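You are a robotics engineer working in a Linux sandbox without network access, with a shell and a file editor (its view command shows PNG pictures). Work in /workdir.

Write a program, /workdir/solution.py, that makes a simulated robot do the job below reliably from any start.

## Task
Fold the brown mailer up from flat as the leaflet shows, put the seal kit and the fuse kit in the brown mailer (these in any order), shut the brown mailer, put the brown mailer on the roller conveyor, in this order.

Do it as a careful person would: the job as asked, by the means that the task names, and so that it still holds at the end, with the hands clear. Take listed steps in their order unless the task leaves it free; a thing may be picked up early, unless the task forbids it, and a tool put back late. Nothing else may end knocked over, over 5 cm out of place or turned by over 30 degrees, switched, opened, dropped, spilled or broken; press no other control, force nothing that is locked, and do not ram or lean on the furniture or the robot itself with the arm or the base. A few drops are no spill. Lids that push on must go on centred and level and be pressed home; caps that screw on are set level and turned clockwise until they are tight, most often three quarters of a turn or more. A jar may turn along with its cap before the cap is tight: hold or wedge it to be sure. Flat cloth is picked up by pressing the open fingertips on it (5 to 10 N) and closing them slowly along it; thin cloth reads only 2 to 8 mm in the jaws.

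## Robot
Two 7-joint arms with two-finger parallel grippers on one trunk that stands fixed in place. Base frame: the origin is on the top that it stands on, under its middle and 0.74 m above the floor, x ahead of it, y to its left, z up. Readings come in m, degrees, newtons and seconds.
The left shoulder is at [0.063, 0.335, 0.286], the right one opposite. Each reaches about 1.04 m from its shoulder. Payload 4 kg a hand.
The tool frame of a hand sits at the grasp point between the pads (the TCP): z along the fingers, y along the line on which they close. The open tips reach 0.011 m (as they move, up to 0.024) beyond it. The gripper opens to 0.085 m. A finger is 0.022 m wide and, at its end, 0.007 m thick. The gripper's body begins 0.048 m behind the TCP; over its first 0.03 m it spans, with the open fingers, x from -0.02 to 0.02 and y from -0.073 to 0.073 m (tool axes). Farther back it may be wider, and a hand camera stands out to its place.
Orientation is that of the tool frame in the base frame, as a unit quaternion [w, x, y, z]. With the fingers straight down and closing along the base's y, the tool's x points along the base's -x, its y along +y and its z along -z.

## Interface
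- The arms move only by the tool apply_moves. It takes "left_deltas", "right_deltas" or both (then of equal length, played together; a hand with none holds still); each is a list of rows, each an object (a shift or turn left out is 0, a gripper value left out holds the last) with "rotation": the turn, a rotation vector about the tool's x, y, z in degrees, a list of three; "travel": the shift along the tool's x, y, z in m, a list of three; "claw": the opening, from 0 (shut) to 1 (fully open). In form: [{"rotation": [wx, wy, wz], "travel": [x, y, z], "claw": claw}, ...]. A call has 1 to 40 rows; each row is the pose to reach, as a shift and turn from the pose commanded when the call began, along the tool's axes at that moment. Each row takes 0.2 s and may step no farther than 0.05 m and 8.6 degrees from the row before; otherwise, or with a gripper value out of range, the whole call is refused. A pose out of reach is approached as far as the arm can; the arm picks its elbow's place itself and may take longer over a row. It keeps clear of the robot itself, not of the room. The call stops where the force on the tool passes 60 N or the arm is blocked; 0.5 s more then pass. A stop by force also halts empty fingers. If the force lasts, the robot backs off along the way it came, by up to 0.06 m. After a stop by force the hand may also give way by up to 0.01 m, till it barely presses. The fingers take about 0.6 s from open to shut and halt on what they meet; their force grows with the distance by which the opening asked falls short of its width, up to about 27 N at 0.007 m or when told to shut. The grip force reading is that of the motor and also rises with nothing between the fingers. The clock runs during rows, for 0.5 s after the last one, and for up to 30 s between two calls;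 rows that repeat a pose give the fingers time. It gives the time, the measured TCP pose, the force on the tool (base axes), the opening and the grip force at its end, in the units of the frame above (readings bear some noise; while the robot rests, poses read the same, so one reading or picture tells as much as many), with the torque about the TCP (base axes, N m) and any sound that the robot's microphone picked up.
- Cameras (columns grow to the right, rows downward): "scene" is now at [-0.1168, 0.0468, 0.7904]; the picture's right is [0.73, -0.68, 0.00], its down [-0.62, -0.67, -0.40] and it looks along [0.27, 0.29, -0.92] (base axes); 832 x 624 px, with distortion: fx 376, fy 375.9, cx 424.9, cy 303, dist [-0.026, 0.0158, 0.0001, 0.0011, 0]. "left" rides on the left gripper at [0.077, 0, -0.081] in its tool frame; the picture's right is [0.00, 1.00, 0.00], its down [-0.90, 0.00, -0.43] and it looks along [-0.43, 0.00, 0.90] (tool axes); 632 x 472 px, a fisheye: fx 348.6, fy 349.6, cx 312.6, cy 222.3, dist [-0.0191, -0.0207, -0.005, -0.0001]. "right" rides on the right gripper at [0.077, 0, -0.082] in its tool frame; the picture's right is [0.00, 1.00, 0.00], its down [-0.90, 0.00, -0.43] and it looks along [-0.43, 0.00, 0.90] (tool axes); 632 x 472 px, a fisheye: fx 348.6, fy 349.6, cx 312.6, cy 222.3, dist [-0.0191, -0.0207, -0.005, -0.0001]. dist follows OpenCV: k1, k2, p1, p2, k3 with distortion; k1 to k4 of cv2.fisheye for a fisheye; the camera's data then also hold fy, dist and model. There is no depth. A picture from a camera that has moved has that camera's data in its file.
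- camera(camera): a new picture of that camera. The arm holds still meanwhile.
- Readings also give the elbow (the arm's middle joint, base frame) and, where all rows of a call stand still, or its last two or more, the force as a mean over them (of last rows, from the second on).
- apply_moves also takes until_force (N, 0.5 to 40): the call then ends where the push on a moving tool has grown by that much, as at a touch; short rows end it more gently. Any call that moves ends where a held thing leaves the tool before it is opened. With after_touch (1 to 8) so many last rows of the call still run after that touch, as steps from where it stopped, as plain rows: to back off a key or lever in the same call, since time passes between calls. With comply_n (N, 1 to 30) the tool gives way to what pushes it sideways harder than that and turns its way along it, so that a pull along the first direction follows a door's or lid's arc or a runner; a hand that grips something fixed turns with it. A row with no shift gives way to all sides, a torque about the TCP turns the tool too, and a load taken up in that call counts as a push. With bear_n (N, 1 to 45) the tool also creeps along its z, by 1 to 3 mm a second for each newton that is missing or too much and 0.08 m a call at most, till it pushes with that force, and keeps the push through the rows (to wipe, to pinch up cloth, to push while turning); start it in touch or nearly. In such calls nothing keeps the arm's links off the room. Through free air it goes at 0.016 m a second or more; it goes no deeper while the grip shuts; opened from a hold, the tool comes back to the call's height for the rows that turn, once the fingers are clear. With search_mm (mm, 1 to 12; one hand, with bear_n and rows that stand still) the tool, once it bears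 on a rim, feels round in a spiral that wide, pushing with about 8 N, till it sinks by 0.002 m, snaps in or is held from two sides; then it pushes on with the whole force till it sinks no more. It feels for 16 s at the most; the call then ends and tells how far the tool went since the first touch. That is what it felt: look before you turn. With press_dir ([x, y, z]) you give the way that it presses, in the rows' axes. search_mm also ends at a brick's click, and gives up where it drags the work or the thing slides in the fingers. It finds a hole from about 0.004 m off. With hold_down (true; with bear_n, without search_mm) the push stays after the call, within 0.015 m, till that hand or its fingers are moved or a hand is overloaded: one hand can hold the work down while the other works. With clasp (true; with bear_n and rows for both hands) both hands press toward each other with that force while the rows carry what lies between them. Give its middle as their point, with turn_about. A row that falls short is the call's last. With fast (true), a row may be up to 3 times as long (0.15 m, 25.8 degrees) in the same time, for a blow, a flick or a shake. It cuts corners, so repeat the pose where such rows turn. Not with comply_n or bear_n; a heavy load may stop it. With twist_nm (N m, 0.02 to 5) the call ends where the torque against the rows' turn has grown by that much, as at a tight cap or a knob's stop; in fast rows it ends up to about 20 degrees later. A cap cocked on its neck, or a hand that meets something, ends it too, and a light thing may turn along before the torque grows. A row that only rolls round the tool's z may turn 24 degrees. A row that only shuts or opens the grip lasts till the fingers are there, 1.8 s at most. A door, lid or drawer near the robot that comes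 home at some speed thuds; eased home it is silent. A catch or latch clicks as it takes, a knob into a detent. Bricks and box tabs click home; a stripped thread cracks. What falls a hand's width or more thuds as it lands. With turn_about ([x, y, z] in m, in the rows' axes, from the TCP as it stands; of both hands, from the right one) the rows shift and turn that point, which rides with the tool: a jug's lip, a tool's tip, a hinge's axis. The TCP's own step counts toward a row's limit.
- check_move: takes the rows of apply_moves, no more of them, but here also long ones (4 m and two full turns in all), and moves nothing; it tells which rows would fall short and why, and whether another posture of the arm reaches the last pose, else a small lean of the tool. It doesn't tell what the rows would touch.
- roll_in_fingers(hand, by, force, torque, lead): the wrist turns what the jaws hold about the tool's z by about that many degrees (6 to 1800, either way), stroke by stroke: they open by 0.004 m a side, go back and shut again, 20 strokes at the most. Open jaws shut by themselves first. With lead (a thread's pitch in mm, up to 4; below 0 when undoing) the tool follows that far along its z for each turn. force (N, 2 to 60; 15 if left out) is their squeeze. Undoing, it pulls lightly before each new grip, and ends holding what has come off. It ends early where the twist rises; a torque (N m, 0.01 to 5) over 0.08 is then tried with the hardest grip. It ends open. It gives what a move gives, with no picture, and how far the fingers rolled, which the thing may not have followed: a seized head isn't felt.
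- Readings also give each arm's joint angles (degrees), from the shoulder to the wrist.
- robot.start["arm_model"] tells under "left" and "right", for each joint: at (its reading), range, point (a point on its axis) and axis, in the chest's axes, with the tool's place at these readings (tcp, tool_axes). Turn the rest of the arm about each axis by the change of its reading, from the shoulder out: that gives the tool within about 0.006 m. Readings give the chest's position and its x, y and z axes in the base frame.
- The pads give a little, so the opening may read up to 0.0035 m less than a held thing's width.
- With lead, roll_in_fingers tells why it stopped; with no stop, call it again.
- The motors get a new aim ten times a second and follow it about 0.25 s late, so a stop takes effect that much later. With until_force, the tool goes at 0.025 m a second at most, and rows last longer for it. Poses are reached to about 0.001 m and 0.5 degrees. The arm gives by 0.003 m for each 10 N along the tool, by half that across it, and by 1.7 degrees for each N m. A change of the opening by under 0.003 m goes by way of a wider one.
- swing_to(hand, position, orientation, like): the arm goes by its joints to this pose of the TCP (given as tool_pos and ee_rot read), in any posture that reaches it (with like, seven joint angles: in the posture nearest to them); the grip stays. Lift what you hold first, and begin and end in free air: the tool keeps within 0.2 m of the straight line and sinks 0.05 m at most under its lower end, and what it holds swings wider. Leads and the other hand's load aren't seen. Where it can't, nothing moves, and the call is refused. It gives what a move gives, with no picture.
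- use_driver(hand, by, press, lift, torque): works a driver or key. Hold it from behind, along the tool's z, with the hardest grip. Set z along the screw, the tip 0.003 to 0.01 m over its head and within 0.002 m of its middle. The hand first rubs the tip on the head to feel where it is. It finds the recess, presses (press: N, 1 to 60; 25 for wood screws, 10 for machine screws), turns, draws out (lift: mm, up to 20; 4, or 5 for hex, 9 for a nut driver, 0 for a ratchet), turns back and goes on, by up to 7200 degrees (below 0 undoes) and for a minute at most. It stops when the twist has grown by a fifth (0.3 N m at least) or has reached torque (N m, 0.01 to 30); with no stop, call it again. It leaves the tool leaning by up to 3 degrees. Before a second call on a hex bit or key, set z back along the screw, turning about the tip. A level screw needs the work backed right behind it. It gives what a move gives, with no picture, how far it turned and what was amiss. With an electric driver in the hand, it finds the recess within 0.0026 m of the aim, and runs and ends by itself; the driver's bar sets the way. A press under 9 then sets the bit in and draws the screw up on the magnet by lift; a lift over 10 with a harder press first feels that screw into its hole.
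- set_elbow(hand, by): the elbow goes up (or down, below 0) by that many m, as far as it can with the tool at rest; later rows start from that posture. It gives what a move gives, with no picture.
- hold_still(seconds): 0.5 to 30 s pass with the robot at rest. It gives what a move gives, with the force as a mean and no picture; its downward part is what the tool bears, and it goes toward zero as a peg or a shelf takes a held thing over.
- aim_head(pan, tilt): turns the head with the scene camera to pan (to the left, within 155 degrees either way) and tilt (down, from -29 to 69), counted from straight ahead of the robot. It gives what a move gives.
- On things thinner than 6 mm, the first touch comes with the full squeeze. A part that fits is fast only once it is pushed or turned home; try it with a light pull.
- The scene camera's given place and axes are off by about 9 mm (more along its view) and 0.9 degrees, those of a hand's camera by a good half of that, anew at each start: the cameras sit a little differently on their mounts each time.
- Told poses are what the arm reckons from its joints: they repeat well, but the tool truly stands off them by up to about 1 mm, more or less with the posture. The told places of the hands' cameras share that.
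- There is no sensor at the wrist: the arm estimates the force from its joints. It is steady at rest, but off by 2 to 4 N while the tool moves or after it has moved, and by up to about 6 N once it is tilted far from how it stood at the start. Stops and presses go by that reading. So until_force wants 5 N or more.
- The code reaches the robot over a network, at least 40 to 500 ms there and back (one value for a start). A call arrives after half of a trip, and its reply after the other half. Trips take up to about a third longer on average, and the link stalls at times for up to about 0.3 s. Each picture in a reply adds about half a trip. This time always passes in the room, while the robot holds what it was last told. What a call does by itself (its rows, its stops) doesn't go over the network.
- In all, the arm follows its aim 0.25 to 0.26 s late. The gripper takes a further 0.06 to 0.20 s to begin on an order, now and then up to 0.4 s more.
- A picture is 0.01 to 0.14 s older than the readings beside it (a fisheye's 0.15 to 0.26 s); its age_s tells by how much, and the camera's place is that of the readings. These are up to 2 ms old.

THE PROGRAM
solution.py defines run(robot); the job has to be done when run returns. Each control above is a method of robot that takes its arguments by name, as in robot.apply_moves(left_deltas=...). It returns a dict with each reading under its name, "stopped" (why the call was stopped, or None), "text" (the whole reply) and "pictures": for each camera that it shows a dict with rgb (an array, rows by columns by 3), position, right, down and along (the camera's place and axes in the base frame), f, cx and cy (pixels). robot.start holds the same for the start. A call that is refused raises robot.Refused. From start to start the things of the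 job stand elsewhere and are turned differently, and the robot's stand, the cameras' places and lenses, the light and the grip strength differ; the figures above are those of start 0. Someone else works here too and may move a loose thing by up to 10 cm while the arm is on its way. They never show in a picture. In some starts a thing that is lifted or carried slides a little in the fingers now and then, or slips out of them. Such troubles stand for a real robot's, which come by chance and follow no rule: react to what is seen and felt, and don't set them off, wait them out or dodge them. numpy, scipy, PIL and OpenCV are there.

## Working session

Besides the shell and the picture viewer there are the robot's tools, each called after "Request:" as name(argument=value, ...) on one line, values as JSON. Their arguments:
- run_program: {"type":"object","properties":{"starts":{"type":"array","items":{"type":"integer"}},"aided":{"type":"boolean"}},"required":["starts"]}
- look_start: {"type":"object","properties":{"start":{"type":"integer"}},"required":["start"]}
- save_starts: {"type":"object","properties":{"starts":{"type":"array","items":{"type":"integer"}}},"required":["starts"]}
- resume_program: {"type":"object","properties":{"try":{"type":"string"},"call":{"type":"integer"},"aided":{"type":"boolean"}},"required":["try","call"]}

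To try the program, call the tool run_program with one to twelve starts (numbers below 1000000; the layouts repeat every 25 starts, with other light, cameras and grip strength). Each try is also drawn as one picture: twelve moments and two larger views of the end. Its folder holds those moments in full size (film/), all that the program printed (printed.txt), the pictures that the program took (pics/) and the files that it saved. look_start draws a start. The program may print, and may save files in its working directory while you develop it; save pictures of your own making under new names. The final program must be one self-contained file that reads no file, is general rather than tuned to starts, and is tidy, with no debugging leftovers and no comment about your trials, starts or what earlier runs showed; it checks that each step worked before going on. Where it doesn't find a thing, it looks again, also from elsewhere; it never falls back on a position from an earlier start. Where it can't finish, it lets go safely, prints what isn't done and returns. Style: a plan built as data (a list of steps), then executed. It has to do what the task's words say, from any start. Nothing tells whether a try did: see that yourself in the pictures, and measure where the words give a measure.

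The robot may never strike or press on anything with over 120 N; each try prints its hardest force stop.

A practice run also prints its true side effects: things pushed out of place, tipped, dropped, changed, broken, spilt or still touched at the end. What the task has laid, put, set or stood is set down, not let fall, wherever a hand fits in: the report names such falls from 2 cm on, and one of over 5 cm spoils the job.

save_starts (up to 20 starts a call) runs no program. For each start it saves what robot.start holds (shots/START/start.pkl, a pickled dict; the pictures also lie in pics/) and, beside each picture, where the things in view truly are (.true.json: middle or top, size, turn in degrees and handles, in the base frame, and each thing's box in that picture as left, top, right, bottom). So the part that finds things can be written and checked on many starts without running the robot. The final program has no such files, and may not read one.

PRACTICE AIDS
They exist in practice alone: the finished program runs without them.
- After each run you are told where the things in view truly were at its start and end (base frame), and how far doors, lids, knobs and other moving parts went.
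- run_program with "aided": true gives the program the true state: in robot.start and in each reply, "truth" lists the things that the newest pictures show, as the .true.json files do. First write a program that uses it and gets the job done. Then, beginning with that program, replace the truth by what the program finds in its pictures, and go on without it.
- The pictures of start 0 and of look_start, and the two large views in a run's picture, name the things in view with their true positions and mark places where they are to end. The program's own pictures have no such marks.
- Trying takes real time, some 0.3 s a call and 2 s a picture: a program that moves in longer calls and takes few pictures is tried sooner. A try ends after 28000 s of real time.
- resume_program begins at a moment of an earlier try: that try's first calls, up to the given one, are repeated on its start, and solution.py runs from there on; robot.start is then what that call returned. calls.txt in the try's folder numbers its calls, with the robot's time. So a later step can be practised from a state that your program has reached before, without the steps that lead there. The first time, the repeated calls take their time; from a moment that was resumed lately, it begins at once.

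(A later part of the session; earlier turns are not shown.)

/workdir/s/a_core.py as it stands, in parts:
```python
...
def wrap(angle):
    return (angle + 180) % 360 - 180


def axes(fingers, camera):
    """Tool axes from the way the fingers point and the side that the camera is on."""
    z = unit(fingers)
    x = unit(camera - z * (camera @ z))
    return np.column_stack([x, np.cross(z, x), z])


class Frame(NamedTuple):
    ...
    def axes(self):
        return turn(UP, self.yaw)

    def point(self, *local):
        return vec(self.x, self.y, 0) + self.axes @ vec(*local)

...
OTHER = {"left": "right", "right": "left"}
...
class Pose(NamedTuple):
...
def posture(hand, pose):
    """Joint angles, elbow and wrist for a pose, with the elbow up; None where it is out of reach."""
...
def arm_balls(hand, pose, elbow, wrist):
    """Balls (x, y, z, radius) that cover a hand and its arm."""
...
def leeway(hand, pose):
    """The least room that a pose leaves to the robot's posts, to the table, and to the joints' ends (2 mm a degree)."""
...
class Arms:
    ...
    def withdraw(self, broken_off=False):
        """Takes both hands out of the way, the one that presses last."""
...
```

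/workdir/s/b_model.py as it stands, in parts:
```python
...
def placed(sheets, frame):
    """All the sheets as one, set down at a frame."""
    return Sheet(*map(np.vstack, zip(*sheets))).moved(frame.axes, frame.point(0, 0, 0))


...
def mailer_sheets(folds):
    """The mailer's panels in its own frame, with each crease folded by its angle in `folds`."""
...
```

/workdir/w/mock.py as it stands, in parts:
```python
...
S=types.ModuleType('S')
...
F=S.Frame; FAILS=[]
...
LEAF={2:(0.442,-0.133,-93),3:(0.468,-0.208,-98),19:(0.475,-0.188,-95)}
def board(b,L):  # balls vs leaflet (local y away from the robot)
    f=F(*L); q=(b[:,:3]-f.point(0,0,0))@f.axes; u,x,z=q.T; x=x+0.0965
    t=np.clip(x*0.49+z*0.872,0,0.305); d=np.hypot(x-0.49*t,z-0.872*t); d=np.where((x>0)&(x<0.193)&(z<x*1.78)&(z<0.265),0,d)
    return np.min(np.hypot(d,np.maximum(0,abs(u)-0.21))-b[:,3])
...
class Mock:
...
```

```bash
cd /workdir/w; cat > m9.py <<'E'
from mock import *
X,Y,UP=S.X,S.Y,S.UP
def ears(w,a): return {(w+' ear',s):a for s in (1,-1)}
F0={}; F1={'front':92,**ears('front',-28)}; F2={**F1,'back':90,'lid':-41,**ears('back',-40)}
F3={**F2,**ears('front',86),**ears('back',86)}
def rolled(s): return {('outer',s):90,('rim',s):88,('inner',s):91}
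F4={**F3,**rolled(1),**rolled(-1)}; F5={**F4,'tuck':74,('wing',1):94,('wing',-1):94}
def record(fn,folds,*args,box=F(0.2,0,-90)):
    m=Mock(box); m.eyes.folds=dict(folds); rec=[]
    m.arms.travel=lambda h,g:(m.P.update({h:g}),m.arms.aim.update({h:g}),check([h])); m.arms.rest=lambda *a:None
    loc=lambda p:S.Pose(box.axes.T@(p.p-box.point(0,0,0)),box.axes.T@p.axes,p.claw)
    used=set()
    def check(hs):
        used.update(hs)
        for h in hs: rec.append((h,loc(m.P[h]),loc(m.P[S.OTHER[h]]) if S.OTHER[h] in used else None))
    m.check=check; fn(m.arms,m.eyes,*args); m.arms.withdraw(); out=[]
    for h,p,o in rec:
        if all(h!=g or np.linalg.norm(p.p-q.p)>0.015 or abs(p.axes-q.axes).max()>0.12 for g,q,_ in out): out.append((h,p,o))
    return out
def margins(rec,box,foldss,cut=-0.003,leaves=list(LEAF.values())):
    r={}; w=lambda p:S.Pose(box.point(*p.p),box.axes@p.axes,p.claw); last={}
    def low(k,v): r[k]=min(r.get(k,9),v); return v<cut
    for sh in foldss:
        pts=S.placed(sh,box).points; b=np.c_[pts,np.zeros(len(pts))]; hi=pts[pts[:,2]>0.006]
        if leaves and low('Mleaf',min(board(b,L) for L in leaves)): return r
        if len(hi) and low('Mpost',min(np.hypot(np.hypot(hi[:,0]-x,hi[:,1]-y),np.maximum(0,np.maximum(hi[:,2]-t,bo-hi[:,2]))).min()-rr for x,y,rr,bo,t in S.POSTS)): return r
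    for h,p,o in rec[::7]+rec:
        q=w(p); f=S.posture(h,q)
        if f is None: return {'reach':-1}
        if low(h[0],S.leeway(h,q)): return r
        B=S.arm_balls(h,q,f[1],f[2])
        if leaves and low('leaf',min(board(B,L) for L in leaves)): return r
        low('J7'+h[0],9); last.setdefault(h,[]).append(f[0][6])
        if o:
            g=S.OTHER[h]; o=w(o); k=S.posture(g,o)
            if k is None: return {'reach':-1}
            A=S.arm_balls(g,o,k[1],k[2])
            if low('arms',(np.linalg.norm(A[:,None,:3]-B[None,:,:3],axis=2)-A[:,None,3]-B[None,:,3]).min()+0.004): return r
    for h,v in last.items():
        if np.ptp(v)>250: return {'wrap':-1}
    return {k:v for k,v in r.items() if v<9}
def search(name,rec,foldss,xs=np.arange(0.15,0.42,0.025),ys=np.arange(-0.05,0.33,0.035),yaws=range(-180,180,15),n=6):
    sh=[S.mailer_sheets(f) for f in foldss]
    res=sorted(((min(m.values()),b,m) for b in itertools.product(xs,ys,yaws) for m in [margins(rec,F(*b),sh)]),key=lambda t:-t[0])
    good=[r for r in res if r[0]>0.006]; print(name,len(rec),'good',len(good),'yaws',sorted({r[1][2] for r in good}))
    seen=[]
    for v,b,m in res:
        if v<-0.002 or len(seen)>=n: break
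        if all(abs(S.wrap(b[2]-y))>14 for y in seen): seen.append(b[2]); print('    ',np.round(b,3),{k:round(x*1000) for k,x in m.items()})
    return {r[1]:r[0] for r in res}
JOBS={}
for h in S.HANDS:
    JOBS['front',h]=lambda h=h:(record(S.raise_front_wall,F0,h),[F0,{'front':60},{'front':120},F1])
    JOBS['back',h]=lambda h=h:(record(S.raise_back_wall,F1,h),[F1,{**F1,'back':60},F2])
    for s in (1,-1):
        JOBS['ears',h,s]=lambda h=h,s=s:(record(S.fold_ears,F2,h,s),[F2])
        JOBS['side',h,s]=lambda h=h,s=s:(record(S.fold_side,F3,h,s),[F3,{**F3,('outer',s):45}])
        JOBS['tuck',h,s]=lambda h=h,s=s:(record(S.crease_tuck,F4,h,s),[F4])
        JOBS['wing',h,s]=lambda h=h,s=s:(record(S.crease_wing,{**F4,'tuck':74},h,s),[{**F4,'tuck':74}])
        JOBS['shut',h,s]=lambda h=h,s=s:(record(S.shut_lid,F5,h,s),[F5])
if __name__=='__main__':
    import pickle
    out={}
    for k,j in JOBS.items():
        if k[0] in sys.argv[1:]: out[k]=search(str(k),*j()); sys.stdout.flush()
    pickle.dump(out,open('/tmp/st_'+sys.argv[1]+'.pkl','wb'))
E
(time python3 m9.py front back ears side > /tmp/a1.txt 2>&1 &) ; time python3 m9.py tuck wing shut > /tmp/a2.txt 2>&1; sleep 20; cat /tmp/a1.txt /tmp/a2.txt | sed 's/np.float64//g'
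```

```text
('front', 'left') 24 good 74 yaws [45, 60, 75, 90, 105, 120, 135, 150]
     [  0.275   0.3   135.   ] {'Mleaf': 38, 'Mpost': 122, 'r': 47, 'leaf': 155, 'l': 28, 'arms': 25}
     [ 0.225  0.195 90.   ] {'Mleaf': 24, 'Mpost': 147, 'r': 27, 'leaf': 47, 'l': 32, 'arms': 25}
     [  0.25   0.3  120.  ] {'Mleaf': 32, 'Mpost': 130, 'r': 24, 'leaf': 172, 'l': 25, 'arms': 25}
     [  0.225   0.23  105.   ] {'Mleaf': 28, 'Mpost': 116, 'r': 29, 'leaf': 107, 'l': 23, 'arms': 25}
     [ 0.375  0.265 60.   ] {'Mleaf': 24, 'Mpost': 284, 'r': 43, 'leaf': 26, 'l': 51, 'arms': 22}
     [  0.275   0.3   150.   ] {'Mleaf': 56, 'Mpost': 88, 'r': 20, 'leaf': 157, 'l': 20, 'arms': 25}
('back', 'left') 53 good 60 yaws [-60, -45, -30, -15, 0, 15, 30]
     [  0.225   0.265 -30.   ] {'Mleaf': 38, 'Mpost': 21, 'r': 38, 'leaf': 149, 'l': 18, 'arms': 35}
     [0.3 0.3 0. ] {'Mleaf': 145, 'Mpost': 62, 'r': 48, 'leaf': 106, 'l': 18, 'arms': 35}
     [  0.325   0.23  -15.   ] {'Mleaf': 45, 'Mpost': 104, 'r': 24, 'leaf': 76, 'l': 18, 'arms': 35}
     [ 0.35  0.3  15.  ] {'Mleaf': 157, 'Mpost': 95, 'r': 46, 'leaf': 74, 'l': 18, 'arms': 35}
     [ 0.4  0.3 30. ] {'Mleaf': 93, 'Mpost': 123, 'r': 45, 'leaf': 66, 'l': 13, 'arms': 35}
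     [  0.2     0.195 -60.   ] {'Mleaf': 8, 'Mpost': 16, 'r': 11, 'leaf': 130, 'l': 16, 'arms': 35}
('ears', 'left', 1) 43 good 92 yaws [15, 30, 45, 60, 75, 90, 105]
     [ 0.35  0.3  60.  ] {'Mleaf': 65, 'Mpost': 78, 'r': 44, 'leaf': 128, 'l': 45, 'arms': 47}
     [ 0.3    0.265 75.   ] {'Mleaf': 43, 'Mpost': 45, 'r': 47, 'leaf': 115, 'l': 47, 'arms': 47}
     [ 0.4    0.265 45.   ] {'Mleaf': 39, 'Mpost': 138, 'r': 24, 'leaf': 93, 'l': 34, 'arms': 44}
     [  0.3   0.3 105. ] {'Mleaf': 16, 'Mpost': 29, 'r': 46, 'leaf': 135, 'l': 16, 'arms': 47}
     [ 0.2   0.16 30.  ] {'Mleaf': 76, 'Mpost': 13, 'r': 17, 'leaf': 15, 'l': 47, 'arms': 47}
     [ 0.3  0.3 90. ] {'Mleaf': 13, 'Mpost': 36, 'r': 46, 'leaf': 133, 'l': 38, 'arms': 47}
('side', 'left', 1) 45 good 128 yaws [0, 15, 30, 45, 60, 75, 90]
     [ 0.3    0.265 60.   ] {'Mleaf': 86, 'Mpost': 38, 'r': 29, 'leaf': 125, 'l': 20, 'arms': 15}
     [0.375 0.195 0.   ] {'Mleaf': 59, 'Mpost': 144, 'r': 47, 'leaf': 45, 'l': 48, 'arms': 15}
     [ 0.275  0.265 30.   ] {'Mleaf': 146, 'Mpost': 18, 'r': 19, 'leaf': 168, 'l': 20, 'arms': 15}
     [ 0.325  0.3   75.   ] {'Mleaf': 37, 'Mpost': 60, 'r': 47, 'leaf': 105, 'l': 24, 'arms': 15}
     [ 0.225  0.125 15.   ] {'Mleaf': 21, 'Mpost': 50, 'r': 40, 'leaf': 32, 'l': 28, 'arms': 15}
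     [ 0.4   0.23 45.  ] {'Mleaf': 19, 'Mpost': 143, 'r': 17, 'leaf': 61, 'l': 51, 'arms': 15}
('ears', 'left', -1) 43 good 214 yaws [-165, -150, -135, -120, -105, -90]
     [   0.175    0.195 -150.   ] {'Mleaf': 106, 'Mpost': 61, 'r': 52, 'leaf': 72, 'l': 47, 'arms': 47}
     [   0.2     0.23 -135.  ] {'Mleaf': 123, 'Mpost': 71, 'r': 50, 'leaf': 150, 'l': 47, 'arms': 47}
     [   0.225    0.265 -120.   ] {'Mleaf': 124, 'Mpost': 76, 'r': 48, 'leaf': 160, 'l': 47, 'arms': 47}
     [   0.25    0.3  -105.  ] {'Mleaf': 96, 'Mpost': 92, 'r': 46, 'leaf': 170, 'l': 47, 'arms': 47}
     [   0.25    0.23 -165.  ] {'Mleaf': 82, 'Mpost': 28, 'r': 50, 'leaf': 47, 'l': 45, 'arms': 25}
     [  0.225   0.3   -90.   ] {'Mleaf': 83, 'Mpost': 66, 'r': 24, 'leaf': 185, 'l': 28, 'arms': 47}
('side', 'left', -1) 45 good 160 yaws [-180, -165, -150, -135, -120, -105, -75, -60, 165]
     [   0.375    0.3   -150.   ] {'Mleaf': 74, 'Mpost': 169, 'r': 46, 'leaf': 130, 'l': 50, 'arms': 15}
     [   0.3      0.195 -165.   ] {'Mleaf': 31, 'Mpost': 131, 'r': 52, 'leaf': 53, 'l': 32, 'arms': 15}
     [   0.325    0.3   -120.   ] {'Mleaf': 85, 'Mpost': 145, 'r': 47, 'leaf': 124, 'l': 21, 'arms': 15}
     [   0.375    0.265 -180.   ] {'Mleaf': 37, 'Mpost': 183, 'r': 47, 'leaf': 96, 'l': 48, 'arms': 15}
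     [ 2.00e-01  2.00e-02 -1.35e+02] {'Mleaf': 16, 'Mpost': 39, 'r': 19, 'leaf': 34, 'l': 25, 'arms': 15}
     [  0.375   0.23  165.   ] {'Mleaf': 17, 'Mpost': 181, 'r': 48, 'leaf': 20, 'l': 48, 'arms': 15}
('tuck', 'left', 1) 15 good 32 yaws [-180, -120, -105, -90, 165]
     [   0.25    0.3  -105.  ] {'Mleaf': 116, 'Mpost': 92, 'r': 31, 'leaf': 31, 'l': 60, 'arms': 57}
     [  0.175   0.195 -90.   ] {'Mleaf': 121, 'Mpost': 29, 'r': 37, 'leaf': 29, 'l': 55, 'arms': 57}
     [  0.225   0.195 165.   ] {'Mleaf': 72, 'Mpost': 64, 'r': 25, 'leaf': 217, 'l': 34, 'arms': 57}
     [   0.225    0.265 -180.   ] {'Mleaf': 103, 'Mpost': 31, 'r': 10, 'leaf': 188, 'l': 37, 'arms': 57}
     [   0.325    0.3   -120.   ] {'Mleaf': 85, 'Mpost': 143, 'r': 13, 'leaf': 8, 'l': 53, 'arms': 57}
     [2.75e-01 1.25e-01 1.50e+02] {'Mleaf': 5, 'Mpost': 94, 'r': 0, 'leaf': 193, 'l': 13, 'arms': 37}
('wing', 'left', 1) 22 good 183 yaws [-180, 0, 15, 30, 45, 60, 75, 90, 150, 165]
     [ 0.2   0.16 30.  ] {'Mleaf': 92, 'Mpost': 47, 'r': 52, 'leaf': 169, 'l': 42, 'arms': 74}
     [ 0.25   0.195 45.   ] {'Mleaf': 101, 'Mpost': 60, 'r': 53, 'leaf': 111, 'l': 42, 'arms': 74}
     [ 0.2    0.125 15.   ] {'Mleaf': 59, 'Mpost': 65, 'r': 40, 'leaf': 125, 'l': 42, 'arms': 74}
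     [ 0.4  0.3 90. ] {'Mleaf': 123, 'Mpost': 170, 'r': 39, 'leaf': 68, 'l': 31, 'arms': 74}
     [ 0.275  0.3   60.   ] {'Mleaf': 139, 'Mpost': 32, 'r': 31, 'leaf': 148, 'l': 42, 'arms': 74}
     [0.2  0.09 0.  ] {'Mleaf': 66, 'Mpost': 55, 'r': 34, 'leaf': 44, 'l': 26, 'arms': 74}
('shut', 'left', 1) 29 good 55 yaws [-180, -165, -150, -135, -120, -105, -90, -75]
     [   0.4      0.265 -135.   ] {'Mleaf': 48, 'Mpost': 208, 'l': 33, 'leaf': 41, 'r': 52, 'arms': 81}
     [   0.375    0.3   -165.   ] {'Mleaf': 106, 'Mpost': 169, 'l': 33, 'leaf': 34, 'r': 45, 'arms': 81}
     [   0.4    0.3 -120. ] {'Mleaf': 97, 'Mpost': 214, 'l': 30, 'leaf': 42, 'r': 52, 'arms': 81}
     [   0.4    0.3 -150. ] {'Mleaf': 85, 'Mpost': 191, 'l': 37, 'leaf': 34, 'r': 23, 'arms': 81}
     [ 2.25e-01  5.50e-02 -9.00e+01] {'Mleaf': 71, 'Mpost': 107, 'l': 21, 'leaf': 27, 'r': 26, 'arms': 81}
     [   0.4    0.3 -180. ] {'Mleaf': 100, 'Mpost': 205, 'l': 46, 'leaf': 25, 'r': 20, 'arms': 45}
('tuck', 'left', -1) 15 good 1 yaws [120]
     [  0.275   0.265 120.   ] {'Mleaf': 112, 'Mpost': 15, 'r': 11, 'leaf': 24, 'l': 7, 'arms': 57}
     [  0.375   0.265 105.   ] {'Mleaf': 81, 'Mpost': 109, 'r': 4, 'leaf': 8, 'l': 1, 'arms': 57}
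     [ 0.3  -0.05 45.  ] {'Mleaf': 0, 'Mpost': 89, 'r': 1, 'leaf': 180, 'l': 8, 'arms': 57}
('wing', 'left', -1) 22 good 235 yaws [-150, -135, -120, -105, -90, -75, -60, -45, -30, 15, 30, 45]
     [  0.225   0.16  -90.   ] {'Mleaf': 76, 'Mpost': 90, 'r': 50, 'leaf': 122, 'l': 42, 'arms': 74}
     [  0.225   0.265 -75.   ] {'Mleaf': 105, 'Mpost': 42, 'r': 50, 'leaf': 130, 'l': 42, 'arms': 74}
     [  0.25   0.3  -60.  ] {'Mleaf': 154, 'Mpost': 53, 'r': 48, 'leaf': 117, 'l': 42, 'arms': 74}
     [  0.375   0.3   -45.   ] {'Mleaf': 119, 'Mpost': 167, 'r': 45, 'leaf': 88, 'l': 42, 'arms': 74}
     [ 2.75e-01  9.00e-02 -1.05e+02] {'Mleaf': 27, 'Mpost': 134, 'r': 29, 'leaf': 34, 'l': 42, 'arms': 74}
     [   0.175    0.16  -120.   ] {'Mleaf': 128, 'Mpost': 83, 'r': 25, 'leaf': 97, 'l': 41, 'arms': 74}
('shut', 'left', -1) 29 good 0 yaws []
     [ 0.4    0.265 45.   ] {'Mleaf': 83, 'Mpost': 156, 'l': 3, 'leaf': 96, 'r': 4, 'arms': 68}
     [1.75e-01 9.00e-02 1.65e+02] {'Mleaf': 90, 'Mpost': 12, 'l': 2, 'leaf': 3, 'r': 55, 'arms': 36}
     [ 0.25 -0.05 30.  ] {'Mleaf': 0, 'Mpost': 64, 'l': -1, 'leaf': 58, 'r': 1, 'arms': 81}
('tuck', 'right', 1) 15 good 20 yaws [-180, -135, -120, 150, 165]
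     [   0.225    0.265 -180.   ] {'Mleaf': 103, 'Mpost': 31, 'l': 26, 'leaf': 188, 'r': 46, 'arms': 57}
     [   0.175    0.23  -120.   ] {'Mleaf': 146, 'Mpost': 51, 'l': 20, 'leaf': 27, 'r': 57, 'arms': 17}
     [  0.25   0.16 150.  ] {'Mleaf': 44, 'Mpost': 94, 'l': 16, 'leaf': 217, 'r': 23, 'arms': 57}
     [  0.275   0.195 165.   ] {'Mleaf': 31, 'Mpost': 109, 'l': 25, 'leaf': 173, 'r': 13, 'arms': 57}
     [   0.25    0.3  -135.  ] {'Mleaf': 136, 'Mpost': 57, 'l': 10, 'leaf': 12, 'r': 55, 'arms': 29}
     [ 0.225 -0.05  30.   ] {'Mleaf': 21, 'Mpost': 9, 'l': 44, 'leaf': 43, 'r': 5, 'arms': 33}
('wing', 'right', 1) 22 good 2 yaws [-90, 150]
     [  0.175   0.16  150.   ] {'Mleaf': 108, 'Mpost': 56, 'l': 11, 'leaf': 90, 'r': 13, 'arms': 74}
     [ 1.75e-01 -5.00e-02 -9.00e+01] {'Mleaf': 110, 'Mpost': 57, 'l': 26, 'leaf': 15, 'r': 8, 'arms': 74}
     [  0.2     0.195 165.   ] {'Mleaf': 94, 'Mpost': 44, 'l': 6, 'leaf': 93, 'r': 21, 'arms': 74}
     [   0.325    0.3   -120.   ] {'Mleaf': 85, 'Mpost': 143, 'l': 16, 'leaf': 6, 'r': 8, 'arms': 74}
     [ 1.5e-01 -5.0e-02 -1.8e+02] {'Mleaf': 108, 'Mpost': 1, 'l': 55, 'leaf': 91, 'r': 3, 'arms': 74}
     [ 2.50e-01 -5.00e-02 -1.05e+02] {'Mleaf': 28, 'Mpost': 137, 'l': 41, 'leaf': 1, 'r': 2, 'arms': 74}
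('shut', 'right', 1) 29 good 14 yaws [-180, -165, 30, 165]
     [ 1.50e-01  1.95e-01 -1.80e+02] {'Mleaf': 132, 'Mpost': 33, 'r': 32, 'leaf': 181, 'l': 22, 'arms': 53}
     [1.50e-01 1.60e-01 1.65e+02] {'Mleaf': 132, 'Mpost': 44, 'r': 22, 'leaf': 179, 'l': 16, 'arms': 81}
     [   0.325    0.23  -165.   ] {'Mleaf': 52, 'Mpost': 133, 'r': 46, 'leaf': 25, 'l': 8, 'arms': 21}
     [ 2.25e-01 -1.50e-02  3.00e+01] {'Mleaf': 23, 'Mpost': 49, 'r': 7, 'leaf': 18, 'l': 37, 'arms': 37}
     [ 0.275  0.09  45.   ] {'Mleaf': 10, 'Mpost': 123, 'r': 5, 'leaf': 52, 'l': 25, 'arms': 11}
     [ 0.175 -0.05  15.   ] {'Mleaf': 74, 'Mpost': 13, 'r': 14, 'leaf': 4, 'l': 52, 'arms': 17}
('tuck', 'right', -1) 15 good 72 yaws [-150, -135, -120, -105, -90, -75]
     [  0.175   0.125 -90.   ] {'Mleaf': 109, 'Mpost': 63, 'l': 44, 'leaf': 43, 'r': 41, 'arms': 57}
     [   0.15    0.16 -135.  ] {'Mleaf': 131, 'Mpost': 54, 'l': 38, 'leaf': 63, 'r': 65, 'arms': 57}
     [   0.175    0.23  -105.   ] {'Mleaf': 138, 'Mpost': 38, 'l': 47, 'leaf': 67, 'r': 45, 'arms': 57}
     [   0.175    0.265 -120.   ] {'Mleaf': 162, 'Mpost': 33, 'l': 33, 'leaf': 33, 'r': 51, 'arms': 57}
     [   0.15    0.23 -150.  ] {'Mleaf': 156, 'Mpost': 33, 'l': 26, 'leaf': 81, 'r': 64, 'arms': 57}
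     [ 2.25e-01  5.50e-02 -7.50e+01] {'Mleaf': 51, 'Mpost': 114, 'l': 24, 'leaf': 25, 'r': 17, 'arms': 57}
('wing', 'right', -1) 22 good 6 yaws [15, 30]
     [ 0.15  0.09 15.  ] {'Mleaf': 106, 'Mpost': 18, 'l': 22, 'leaf': 106, 'r': 18, 'arms': 74}
     [ 0.2   0.16 30.  ] {'Mleaf': 92, 'Mpost': 47, 'l': 11, 'leaf': 101, 'r': 8, 'arms': 74}
     [  0.35   0.3  105.  ] {'Mleaf': 120, 'Mpost': 106, 'l': 23, 'leaf': 13, 'r': -1, 'arms': 74}
('shut', 'right', -1) 29 good 16 yaws [-90]
     [ 2.25e-01 -5.00e-02 -9.00e+01] {'Mleaf': 65, 'Mpost': 107, 'r': 21, 'leaf': 21, 'l': 26, 'arms': 81}
     [  0.275   0.09  -75.   ] {'Mleaf': 4, 'Mpost': 171, 'r': 15, 'leaf': 4, 'l': 9, 'arms': 81}
     [ 0.175  0.09  15.   ] {'Mleaf': 81, 'Mpost': 41, 'r': 5, 'leaf': 130, 'l': 2, 'arms': 13}
real	1m0.774s
user	1m0.208s
sys	0m0.060s
```

```bash
cd /workdir/w; ls -la /tmp/st_* ; pgrep -f m9.py; grep -n "right" /tmp/a1.txt | grep good; sed -n '/front., .right/,$p' /tmp/a1.txt | sed 's/np.float64//g' | cut -c1-130; tail -3 /tmp/a1.txt
```

```text
-rw-r--r-- 1 agent agent 1128620 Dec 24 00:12 /tmp/st_front.pkl
-rw-r--r-- 1 agent agent 1059933 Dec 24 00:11 /tmp/st_tuck.pkl
43:('front', 'right') 24 good 25 yaws [-60, -45, 0, 45, 60, 105, 120]
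50:('back', 'right') 53 good 0 yaws []
52:('ears', 'right', 1) 43 good 1 yaws [-135]
55:('side', 'right', 1) 45 good 16 yaws [-105, -90, -60, 30, 45]
62:('ears', 'right', -1) 43 good 0 yaws []
63:('side', 'right', -1) 45 good 44 yaws [-165, 0, 15, 30, 45]
('front', 'right') 24 good 25 yaws [-60, -45, 0, 45, 60, 105, 120]
     [  0.325   0.3   -45.   ] {'Mleaf': 41, 'Mpost': 73, 'l': 31, 'leaf': 128, 'r': 32, 'arms': 25}
     [0.35 0.3  0.  ] {'Mleaf': 106, 'Mpost': 123, 'l': 20, 'leaf': 32, 'r': 21, 'arms': 25}
     [  0.4   0.3 -60. ] {'Mleaf': 19, 'Mpost': 167, 'l': 55, 'leaf': 115, 'r': 46, 'arms': 25}
     [ 0.4  0.3 45. ] {'Mleaf': 59, 'Mpost': 260, 'l': 14, 'leaf': 24, 'r': 40, 'arms': 25}
     [1.75e-01 2.00e-02 6.00e+01] {'Mleaf': 32, 'Mpost': 107, 'l': 11, 'leaf': 12, 'r': 27, 'arms': 25}
     [ 1.75e-01 -1.50e-02  1.20e+02] {'Mleaf': 22, 'Mpost': 109, 'l': 10, 'leaf': 19, 'r': 51, 'arms': 25}
('back', 'right') 53 good 0 yaws []
     [   0.3      0.265 -180.   ] {'Mleaf': 0, 'Mpost': 65, 'l': 0, 'leaf': 15, 'r': 2, 'arms': 35}
('ears', 'right', 1) 43 good 1 yaws [-135]
     [   0.4    0.3 -135. ] {'Mleaf': 67, 'Mpost': 159, 'l': 52, 'leaf': 12, 'r': 17, 'arms': 47}
     [   0.275    0.3   -105.   ] {'Mleaf': 84, 'Mpost': 117, 'l': 5, 'leaf': 21, 'r': 10, 'arms': 47}
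('side', 'right', 1) 45 good 16 yaws [-105, -90, -60, 30, 45]
     [ 0.225  0.055 45.   ] {'Mleaf': 19, 'Mpost': 15, 'l': 28, 'leaf': 56, 'r': 30, 'arms': 15}
     [  0.275   0.125 -90.   ] {'Mleaf': 21, 'Mpost': 154, 'l': 15, 'leaf': 25, 'r': 15, 'arms': 15}
     [   0.3     0.16 -105.  ] {'Mleaf': 14, 'Mpost': 140, 'l': 26, 'leaf': 49, 'r': 14, 'arms': 15}
     [ 0.225  0.09  30.   ] {'Mleaf': 18, 'Mpost': 78, 'l': 9, 'leaf': 50, 'r': 27, 'arms': 15}
     [ 1.75e-01 -1.50e-02 -6.00e+01] {'Mleaf': 22, 'Mpost': 33, 'l': 13, 'leaf': 16, 'r': 7, 'arms': 15}
     [  0.375   0.3   -45.   ] {'Mleaf': 43, 'Mpost': 170, 'l': 18, 'leaf': 2, 'r': 14, 'arms': 15}
('ears', 'right', -1) 43 good 0 yaws []
('side', 'right', -1) 45 good 44 yaws [-165, 0, 15, 30, 45]
     [ 0.375  0.3   30.   ] {'Mleaf': 125, 'Mpost': 107, 'l': 46, 'leaf': 139, 'r': 34, 'arms': 15}
     [ 0.325  0.3   45.   ] {'Mleaf': 122, 'Mpost': 64, 'l': 21, 'leaf': 146, 'r': 35, 'arms': 15}
     [ 0.4    0.195 15.   ] {'Mleaf': 44, 'Mpost': 156, 'l': 56, 'leaf': 74, 'r': 36, 'arms': 15}
     [0.4  0.16 0.  ] {'Mleaf': 24, 'Mpost': 159, 'l': 55, 'leaf': 24, 'r': 24, 'arms': 15}
     [ 2.25e-01  1.25e-01 -1.65e+02] {'Mleaf': 21, 'Mpost': 58, 'l': 13, 'leaf': 19, 'r': 21, 'arms': 12}
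     [ 0.3  0.3 60. ] {'Mleaf': 104, 'Mpost': 29, 'l': 6, 'leaf': 127, 'r': 6, 'arms': 15}
     [0.4  0.16 0.  ] {'Mleaf': 24, 'Mpost': 159, 'l': 55, 'leaf': 24, 'r': 24, 'arms': 15}
     [ 2.25e-01  1.25e-01 -1.65e+02] {'Mleaf': 21, 'Mpost': 58, 'l': 13, 'leaf': 19, 'r': 21, 'arms': 12}
     [ 0.3  0.3 60. ] {'Mleaf': 104, 'Mpost': 29, 'l': 6, 'leaf': 127, 'r': 6, 'arms': 15}
```

```bash
cd /workdir/w; cat > m10.py <<'E'
from m9 import *
def table(job,yaws,xs,ys,detail=None):
    rec,fs=JOBS[job](); sh=[S.mailer_sheets(f) for f in fs]
    print(job,'yaws',yaws,'cols y',np.round(ys,3))
    for x in xs:
        row=[]
        for y in ys:
            ms=[margins(rec,F(x,y,a),sh,cut=-0.02) for a in yaws]; k,v=min(((k,v) for m in ms for k,v in m.items()),key=lambda t:t[1]); row.append(f'{k[:5]:>5}{max(-99,round(v*1000)):4d}')
        print(f'{x:.3f}',' '.join(row))
if __name__=='__main__':
    xs=np.arange(0.23,0.43,0.025); ys=np.arange(0.2,0.35,0.025)
    table(('front','right'),(-101,-90,-79),xs,ys); table(('front','left'),(-101,-90,-79),xs,ys)
E
python3 m10.py
```

```text
('front', 'right') yaws (-101, -90, -79) cols y [0.2   0.225 0.25  0.275 0.3   0.325]
0.230     r -34     r -43     r -60     r -74     r -80     r -77
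0.255     r -26     r -50     r -74     r -64     r -72     r -70
0.280  arms -25     r -39     r -52     r -64     r -62     r -65
0.305  arms -27  arms -35     r -32     r -39     r -42     r -44
0.330  arms -23  arms -30  arms -32  arms -43  arms -48  arms -42
0.355  arms -31  arms -49  arms -26  arms -33  arms -37  arms -36
0.380  arms -26  arms -44  arms -58  arms -63  arms -57 reach -99
0.405  arms -35  arms -30  arms -41  arms -44  arms -43 reach -99
('front', 'left') yaws (-101, -90, -79) cols y [0.2   0.225 0.25  0.275 0.3   0.325]
0.230 reach -99 reach -99 reach -99 reach -99 reach -99 reach -99
0.255 reach -99 reach -99 reach -99 reach -99 reach -99 reach -99
0.280     l -64 reach -99 reach -99 reach -99 reach -99 reach -99
0.305     l -50     l -59 reach -99 reach -99 reach -99 reach -99
0.330     l -40     l -45     l -49 reach -99 reach -99 reach -99
0.355     l -31     l -35     l -38 reach -99 reach -99 reach -99
0.380     l -25     l -26 reach -99 reach -99 reach -99 reach -99
0.405  wrap -99 reach -99 reach -99 reach -99 reach -99 reach -99
```

```bash
cd /workdir/w; cat > m11.py <<'E'
from m10 import *
rec,fs=JOBS['front','right']()
for box in (F(0.33,0.2,-100),F(0.33,0.225,-100),F(0.38,0.225,-100),F(0.33,0.225,-79)):
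    w=lambda p:S.Pose(box.point(*p.p),box.axes@p.axes,p.claw); best=(9,)
    for h,p,o in rec:
        if not o: continue
        q=w(p); f=S.posture(h,q); B=S.arm_balls(h,q,f[1],f[2]); g=S.OTHER[h]; o=w(o); k=S.posture(g,o); A=S.arm_balls(g,o,k[1],k[2])
        D=np.linalg.norm(A[:,None,:3]-B[None,:,:3],axis=2)-A[:,None,3]-B[None,:,3]; i,j=np.unravel_index(D.argmin(),D.shape)
        if D.min()<best[0]: best=(D.min(),h,i,j,A[i].round(3),B[j].round(3),f[1].round(2),k[1].round(2))
    print(box,best)
for y in (-75,-60,-50): table(('front','right'),(y-5,y+5),np.arange(0.255,0.41,0.025),np.arange(0.175,0.33,0.025))
E
python3 m11.py | sed 's/np.float64//g; s/np.int64//g; s/array//g'
```

```text
Frame(x=0.33, y=0.2, yaw=-100) ((-0.030546180060871245), 'right', (23), (14), ([0.143, 0.296, 0.393, 0.047]), ([0.122, 0.237, 0.401, 0.047]), ([ 0.09, -0.02,  0.57]), ([0.31, 0.23, 0.61]))
Frame(x=0.33, y=0.225, yaw=-100) ((-0.04790400471880017), 'right', (23), (14), ([0.144, 0.301, 0.394, 0.047]), ([0.122, 0.262, 0.401, 0.047]), ([ 0.09, -0.01,  0.56]), ([0.31, 0.24, 0.61]))
Frame(x=0.38, y=0.225, yaw=-100) ((-0.05509499190134108), 'right', (22), (14), ([0.196, 0.29 , 0.441, 0.047]), ([0.172, 0.262, 0.428, 0.047]), ([ 0.12, -0.02,  0.56]), ([0.33, 0.25, 0.6 ]))
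Frame(x=0.33, y=0.225, yaw=-79) ((0.004125206756993488), 'right', (23), (14), ([0.145, 0.309, 0.395, 0.047]), ([0.197, 0.252, 0.333, 0.047]), ([0.14, 0.01, 0.52]), ([0.32, 0.27, 0.61]))
('front', 'right') yaws (-80, -70) cols y [0.175 0.2   0.225 0.25  0.275 0.3   0.325]
0.255     r -25     r -26     r -23     r -22     r -25     r -50     r -70
0.280     r  -8     r  -9     r  -7  arms -17     r -24     r -48     r -65
0.305 Mleaf   0 Mleaf   0  arms  -2  arms -12  arms -19     r -31     r -41
0.330 Mleaf   0 Mleaf   0 Mleaf   0  arms  -6  arms -19  arms -30  arms -35
0.355 Mleaf   0 Mleaf   0 Mleaf   0  arms   0  arms -13  arms -23  arms -28
0.380 Mleaf   0 Mleaf   0 Mleaf   0 Mleaf   0  arms  -6  arms -22  arms -39
0.405 Mleaf   0 Mleaf   0 Mleaf   0 Mleaf   0  arms -11  arms -27  arms -28
('front', 'right') yaws (-65, -55) cols y [0.175 0.2   0.225 0.25  0.275 0.3   0.325]
0.255     r -14     r -15     r -12     r -14     r -13     r -14     r -26
0.280 Mleaf   0 Mleaf   0 Mleaf   0 Mleaf   0  arms  -4  arms -14     r -27
0.305 Mleaf   0 Mleaf   0 Mleaf   0 Mleaf   0  arms  -1  arms -11  arms -18
0.330 Mleaf   0 Mleaf   0 Mleaf   0 Mleaf   0 Mleaf   0  arms  -3  arms  -9
0.355 Mleaf   0 Mleaf   0 Mleaf   0 Mleaf   0 Mleaf   0  arms  10  arms  -3
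0.380 Mleaf   0 Mleaf   0 Mleaf   0 Mleaf   0 Mleaf   0 Mleaf  12  arms   9
0.405 Mleaf   0 Mleaf   0 Mleaf   0 Mleaf   0 Mleaf   0 Mleaf  13  arms  16
('front', 'right') yaws (-55, -45) cols y [0.175 0.2   0.225 0.25  0.275 0.3   0.325]
0.255 Mleaf   0 Mleaf   0 Mleaf   0 Mleaf   0     r  -1     r  -1     r -12
0.280 Mleaf   0 Mleaf   0 Mleaf   0 Mleaf   0 Mleaf   0  arms   3  arms  -9
0.305 Mleaf   0 Mleaf   0 Mleaf   0 Mleaf   0 Mleaf   0  arms   6  arms  -5
0.330 Mleaf   0 Mleaf   0 Mleaf   0 Mleaf   0 Mleaf   0  arms  14  arms   4
0.355 Mleaf   0 Mleaf   0 Mleaf   0 Mleaf   0 Mleaf   0 Mleaf  24  arms  17
0.380 Mleaf   0 Mleaf   0 Mleaf   0 Mleaf   0 Mleaf   0     r  22     r  24
0.405 Mleaf   0 Mleaf   0 Mleaf   0 Mleaf   0 Mleaf   1     r  18     r  20
```

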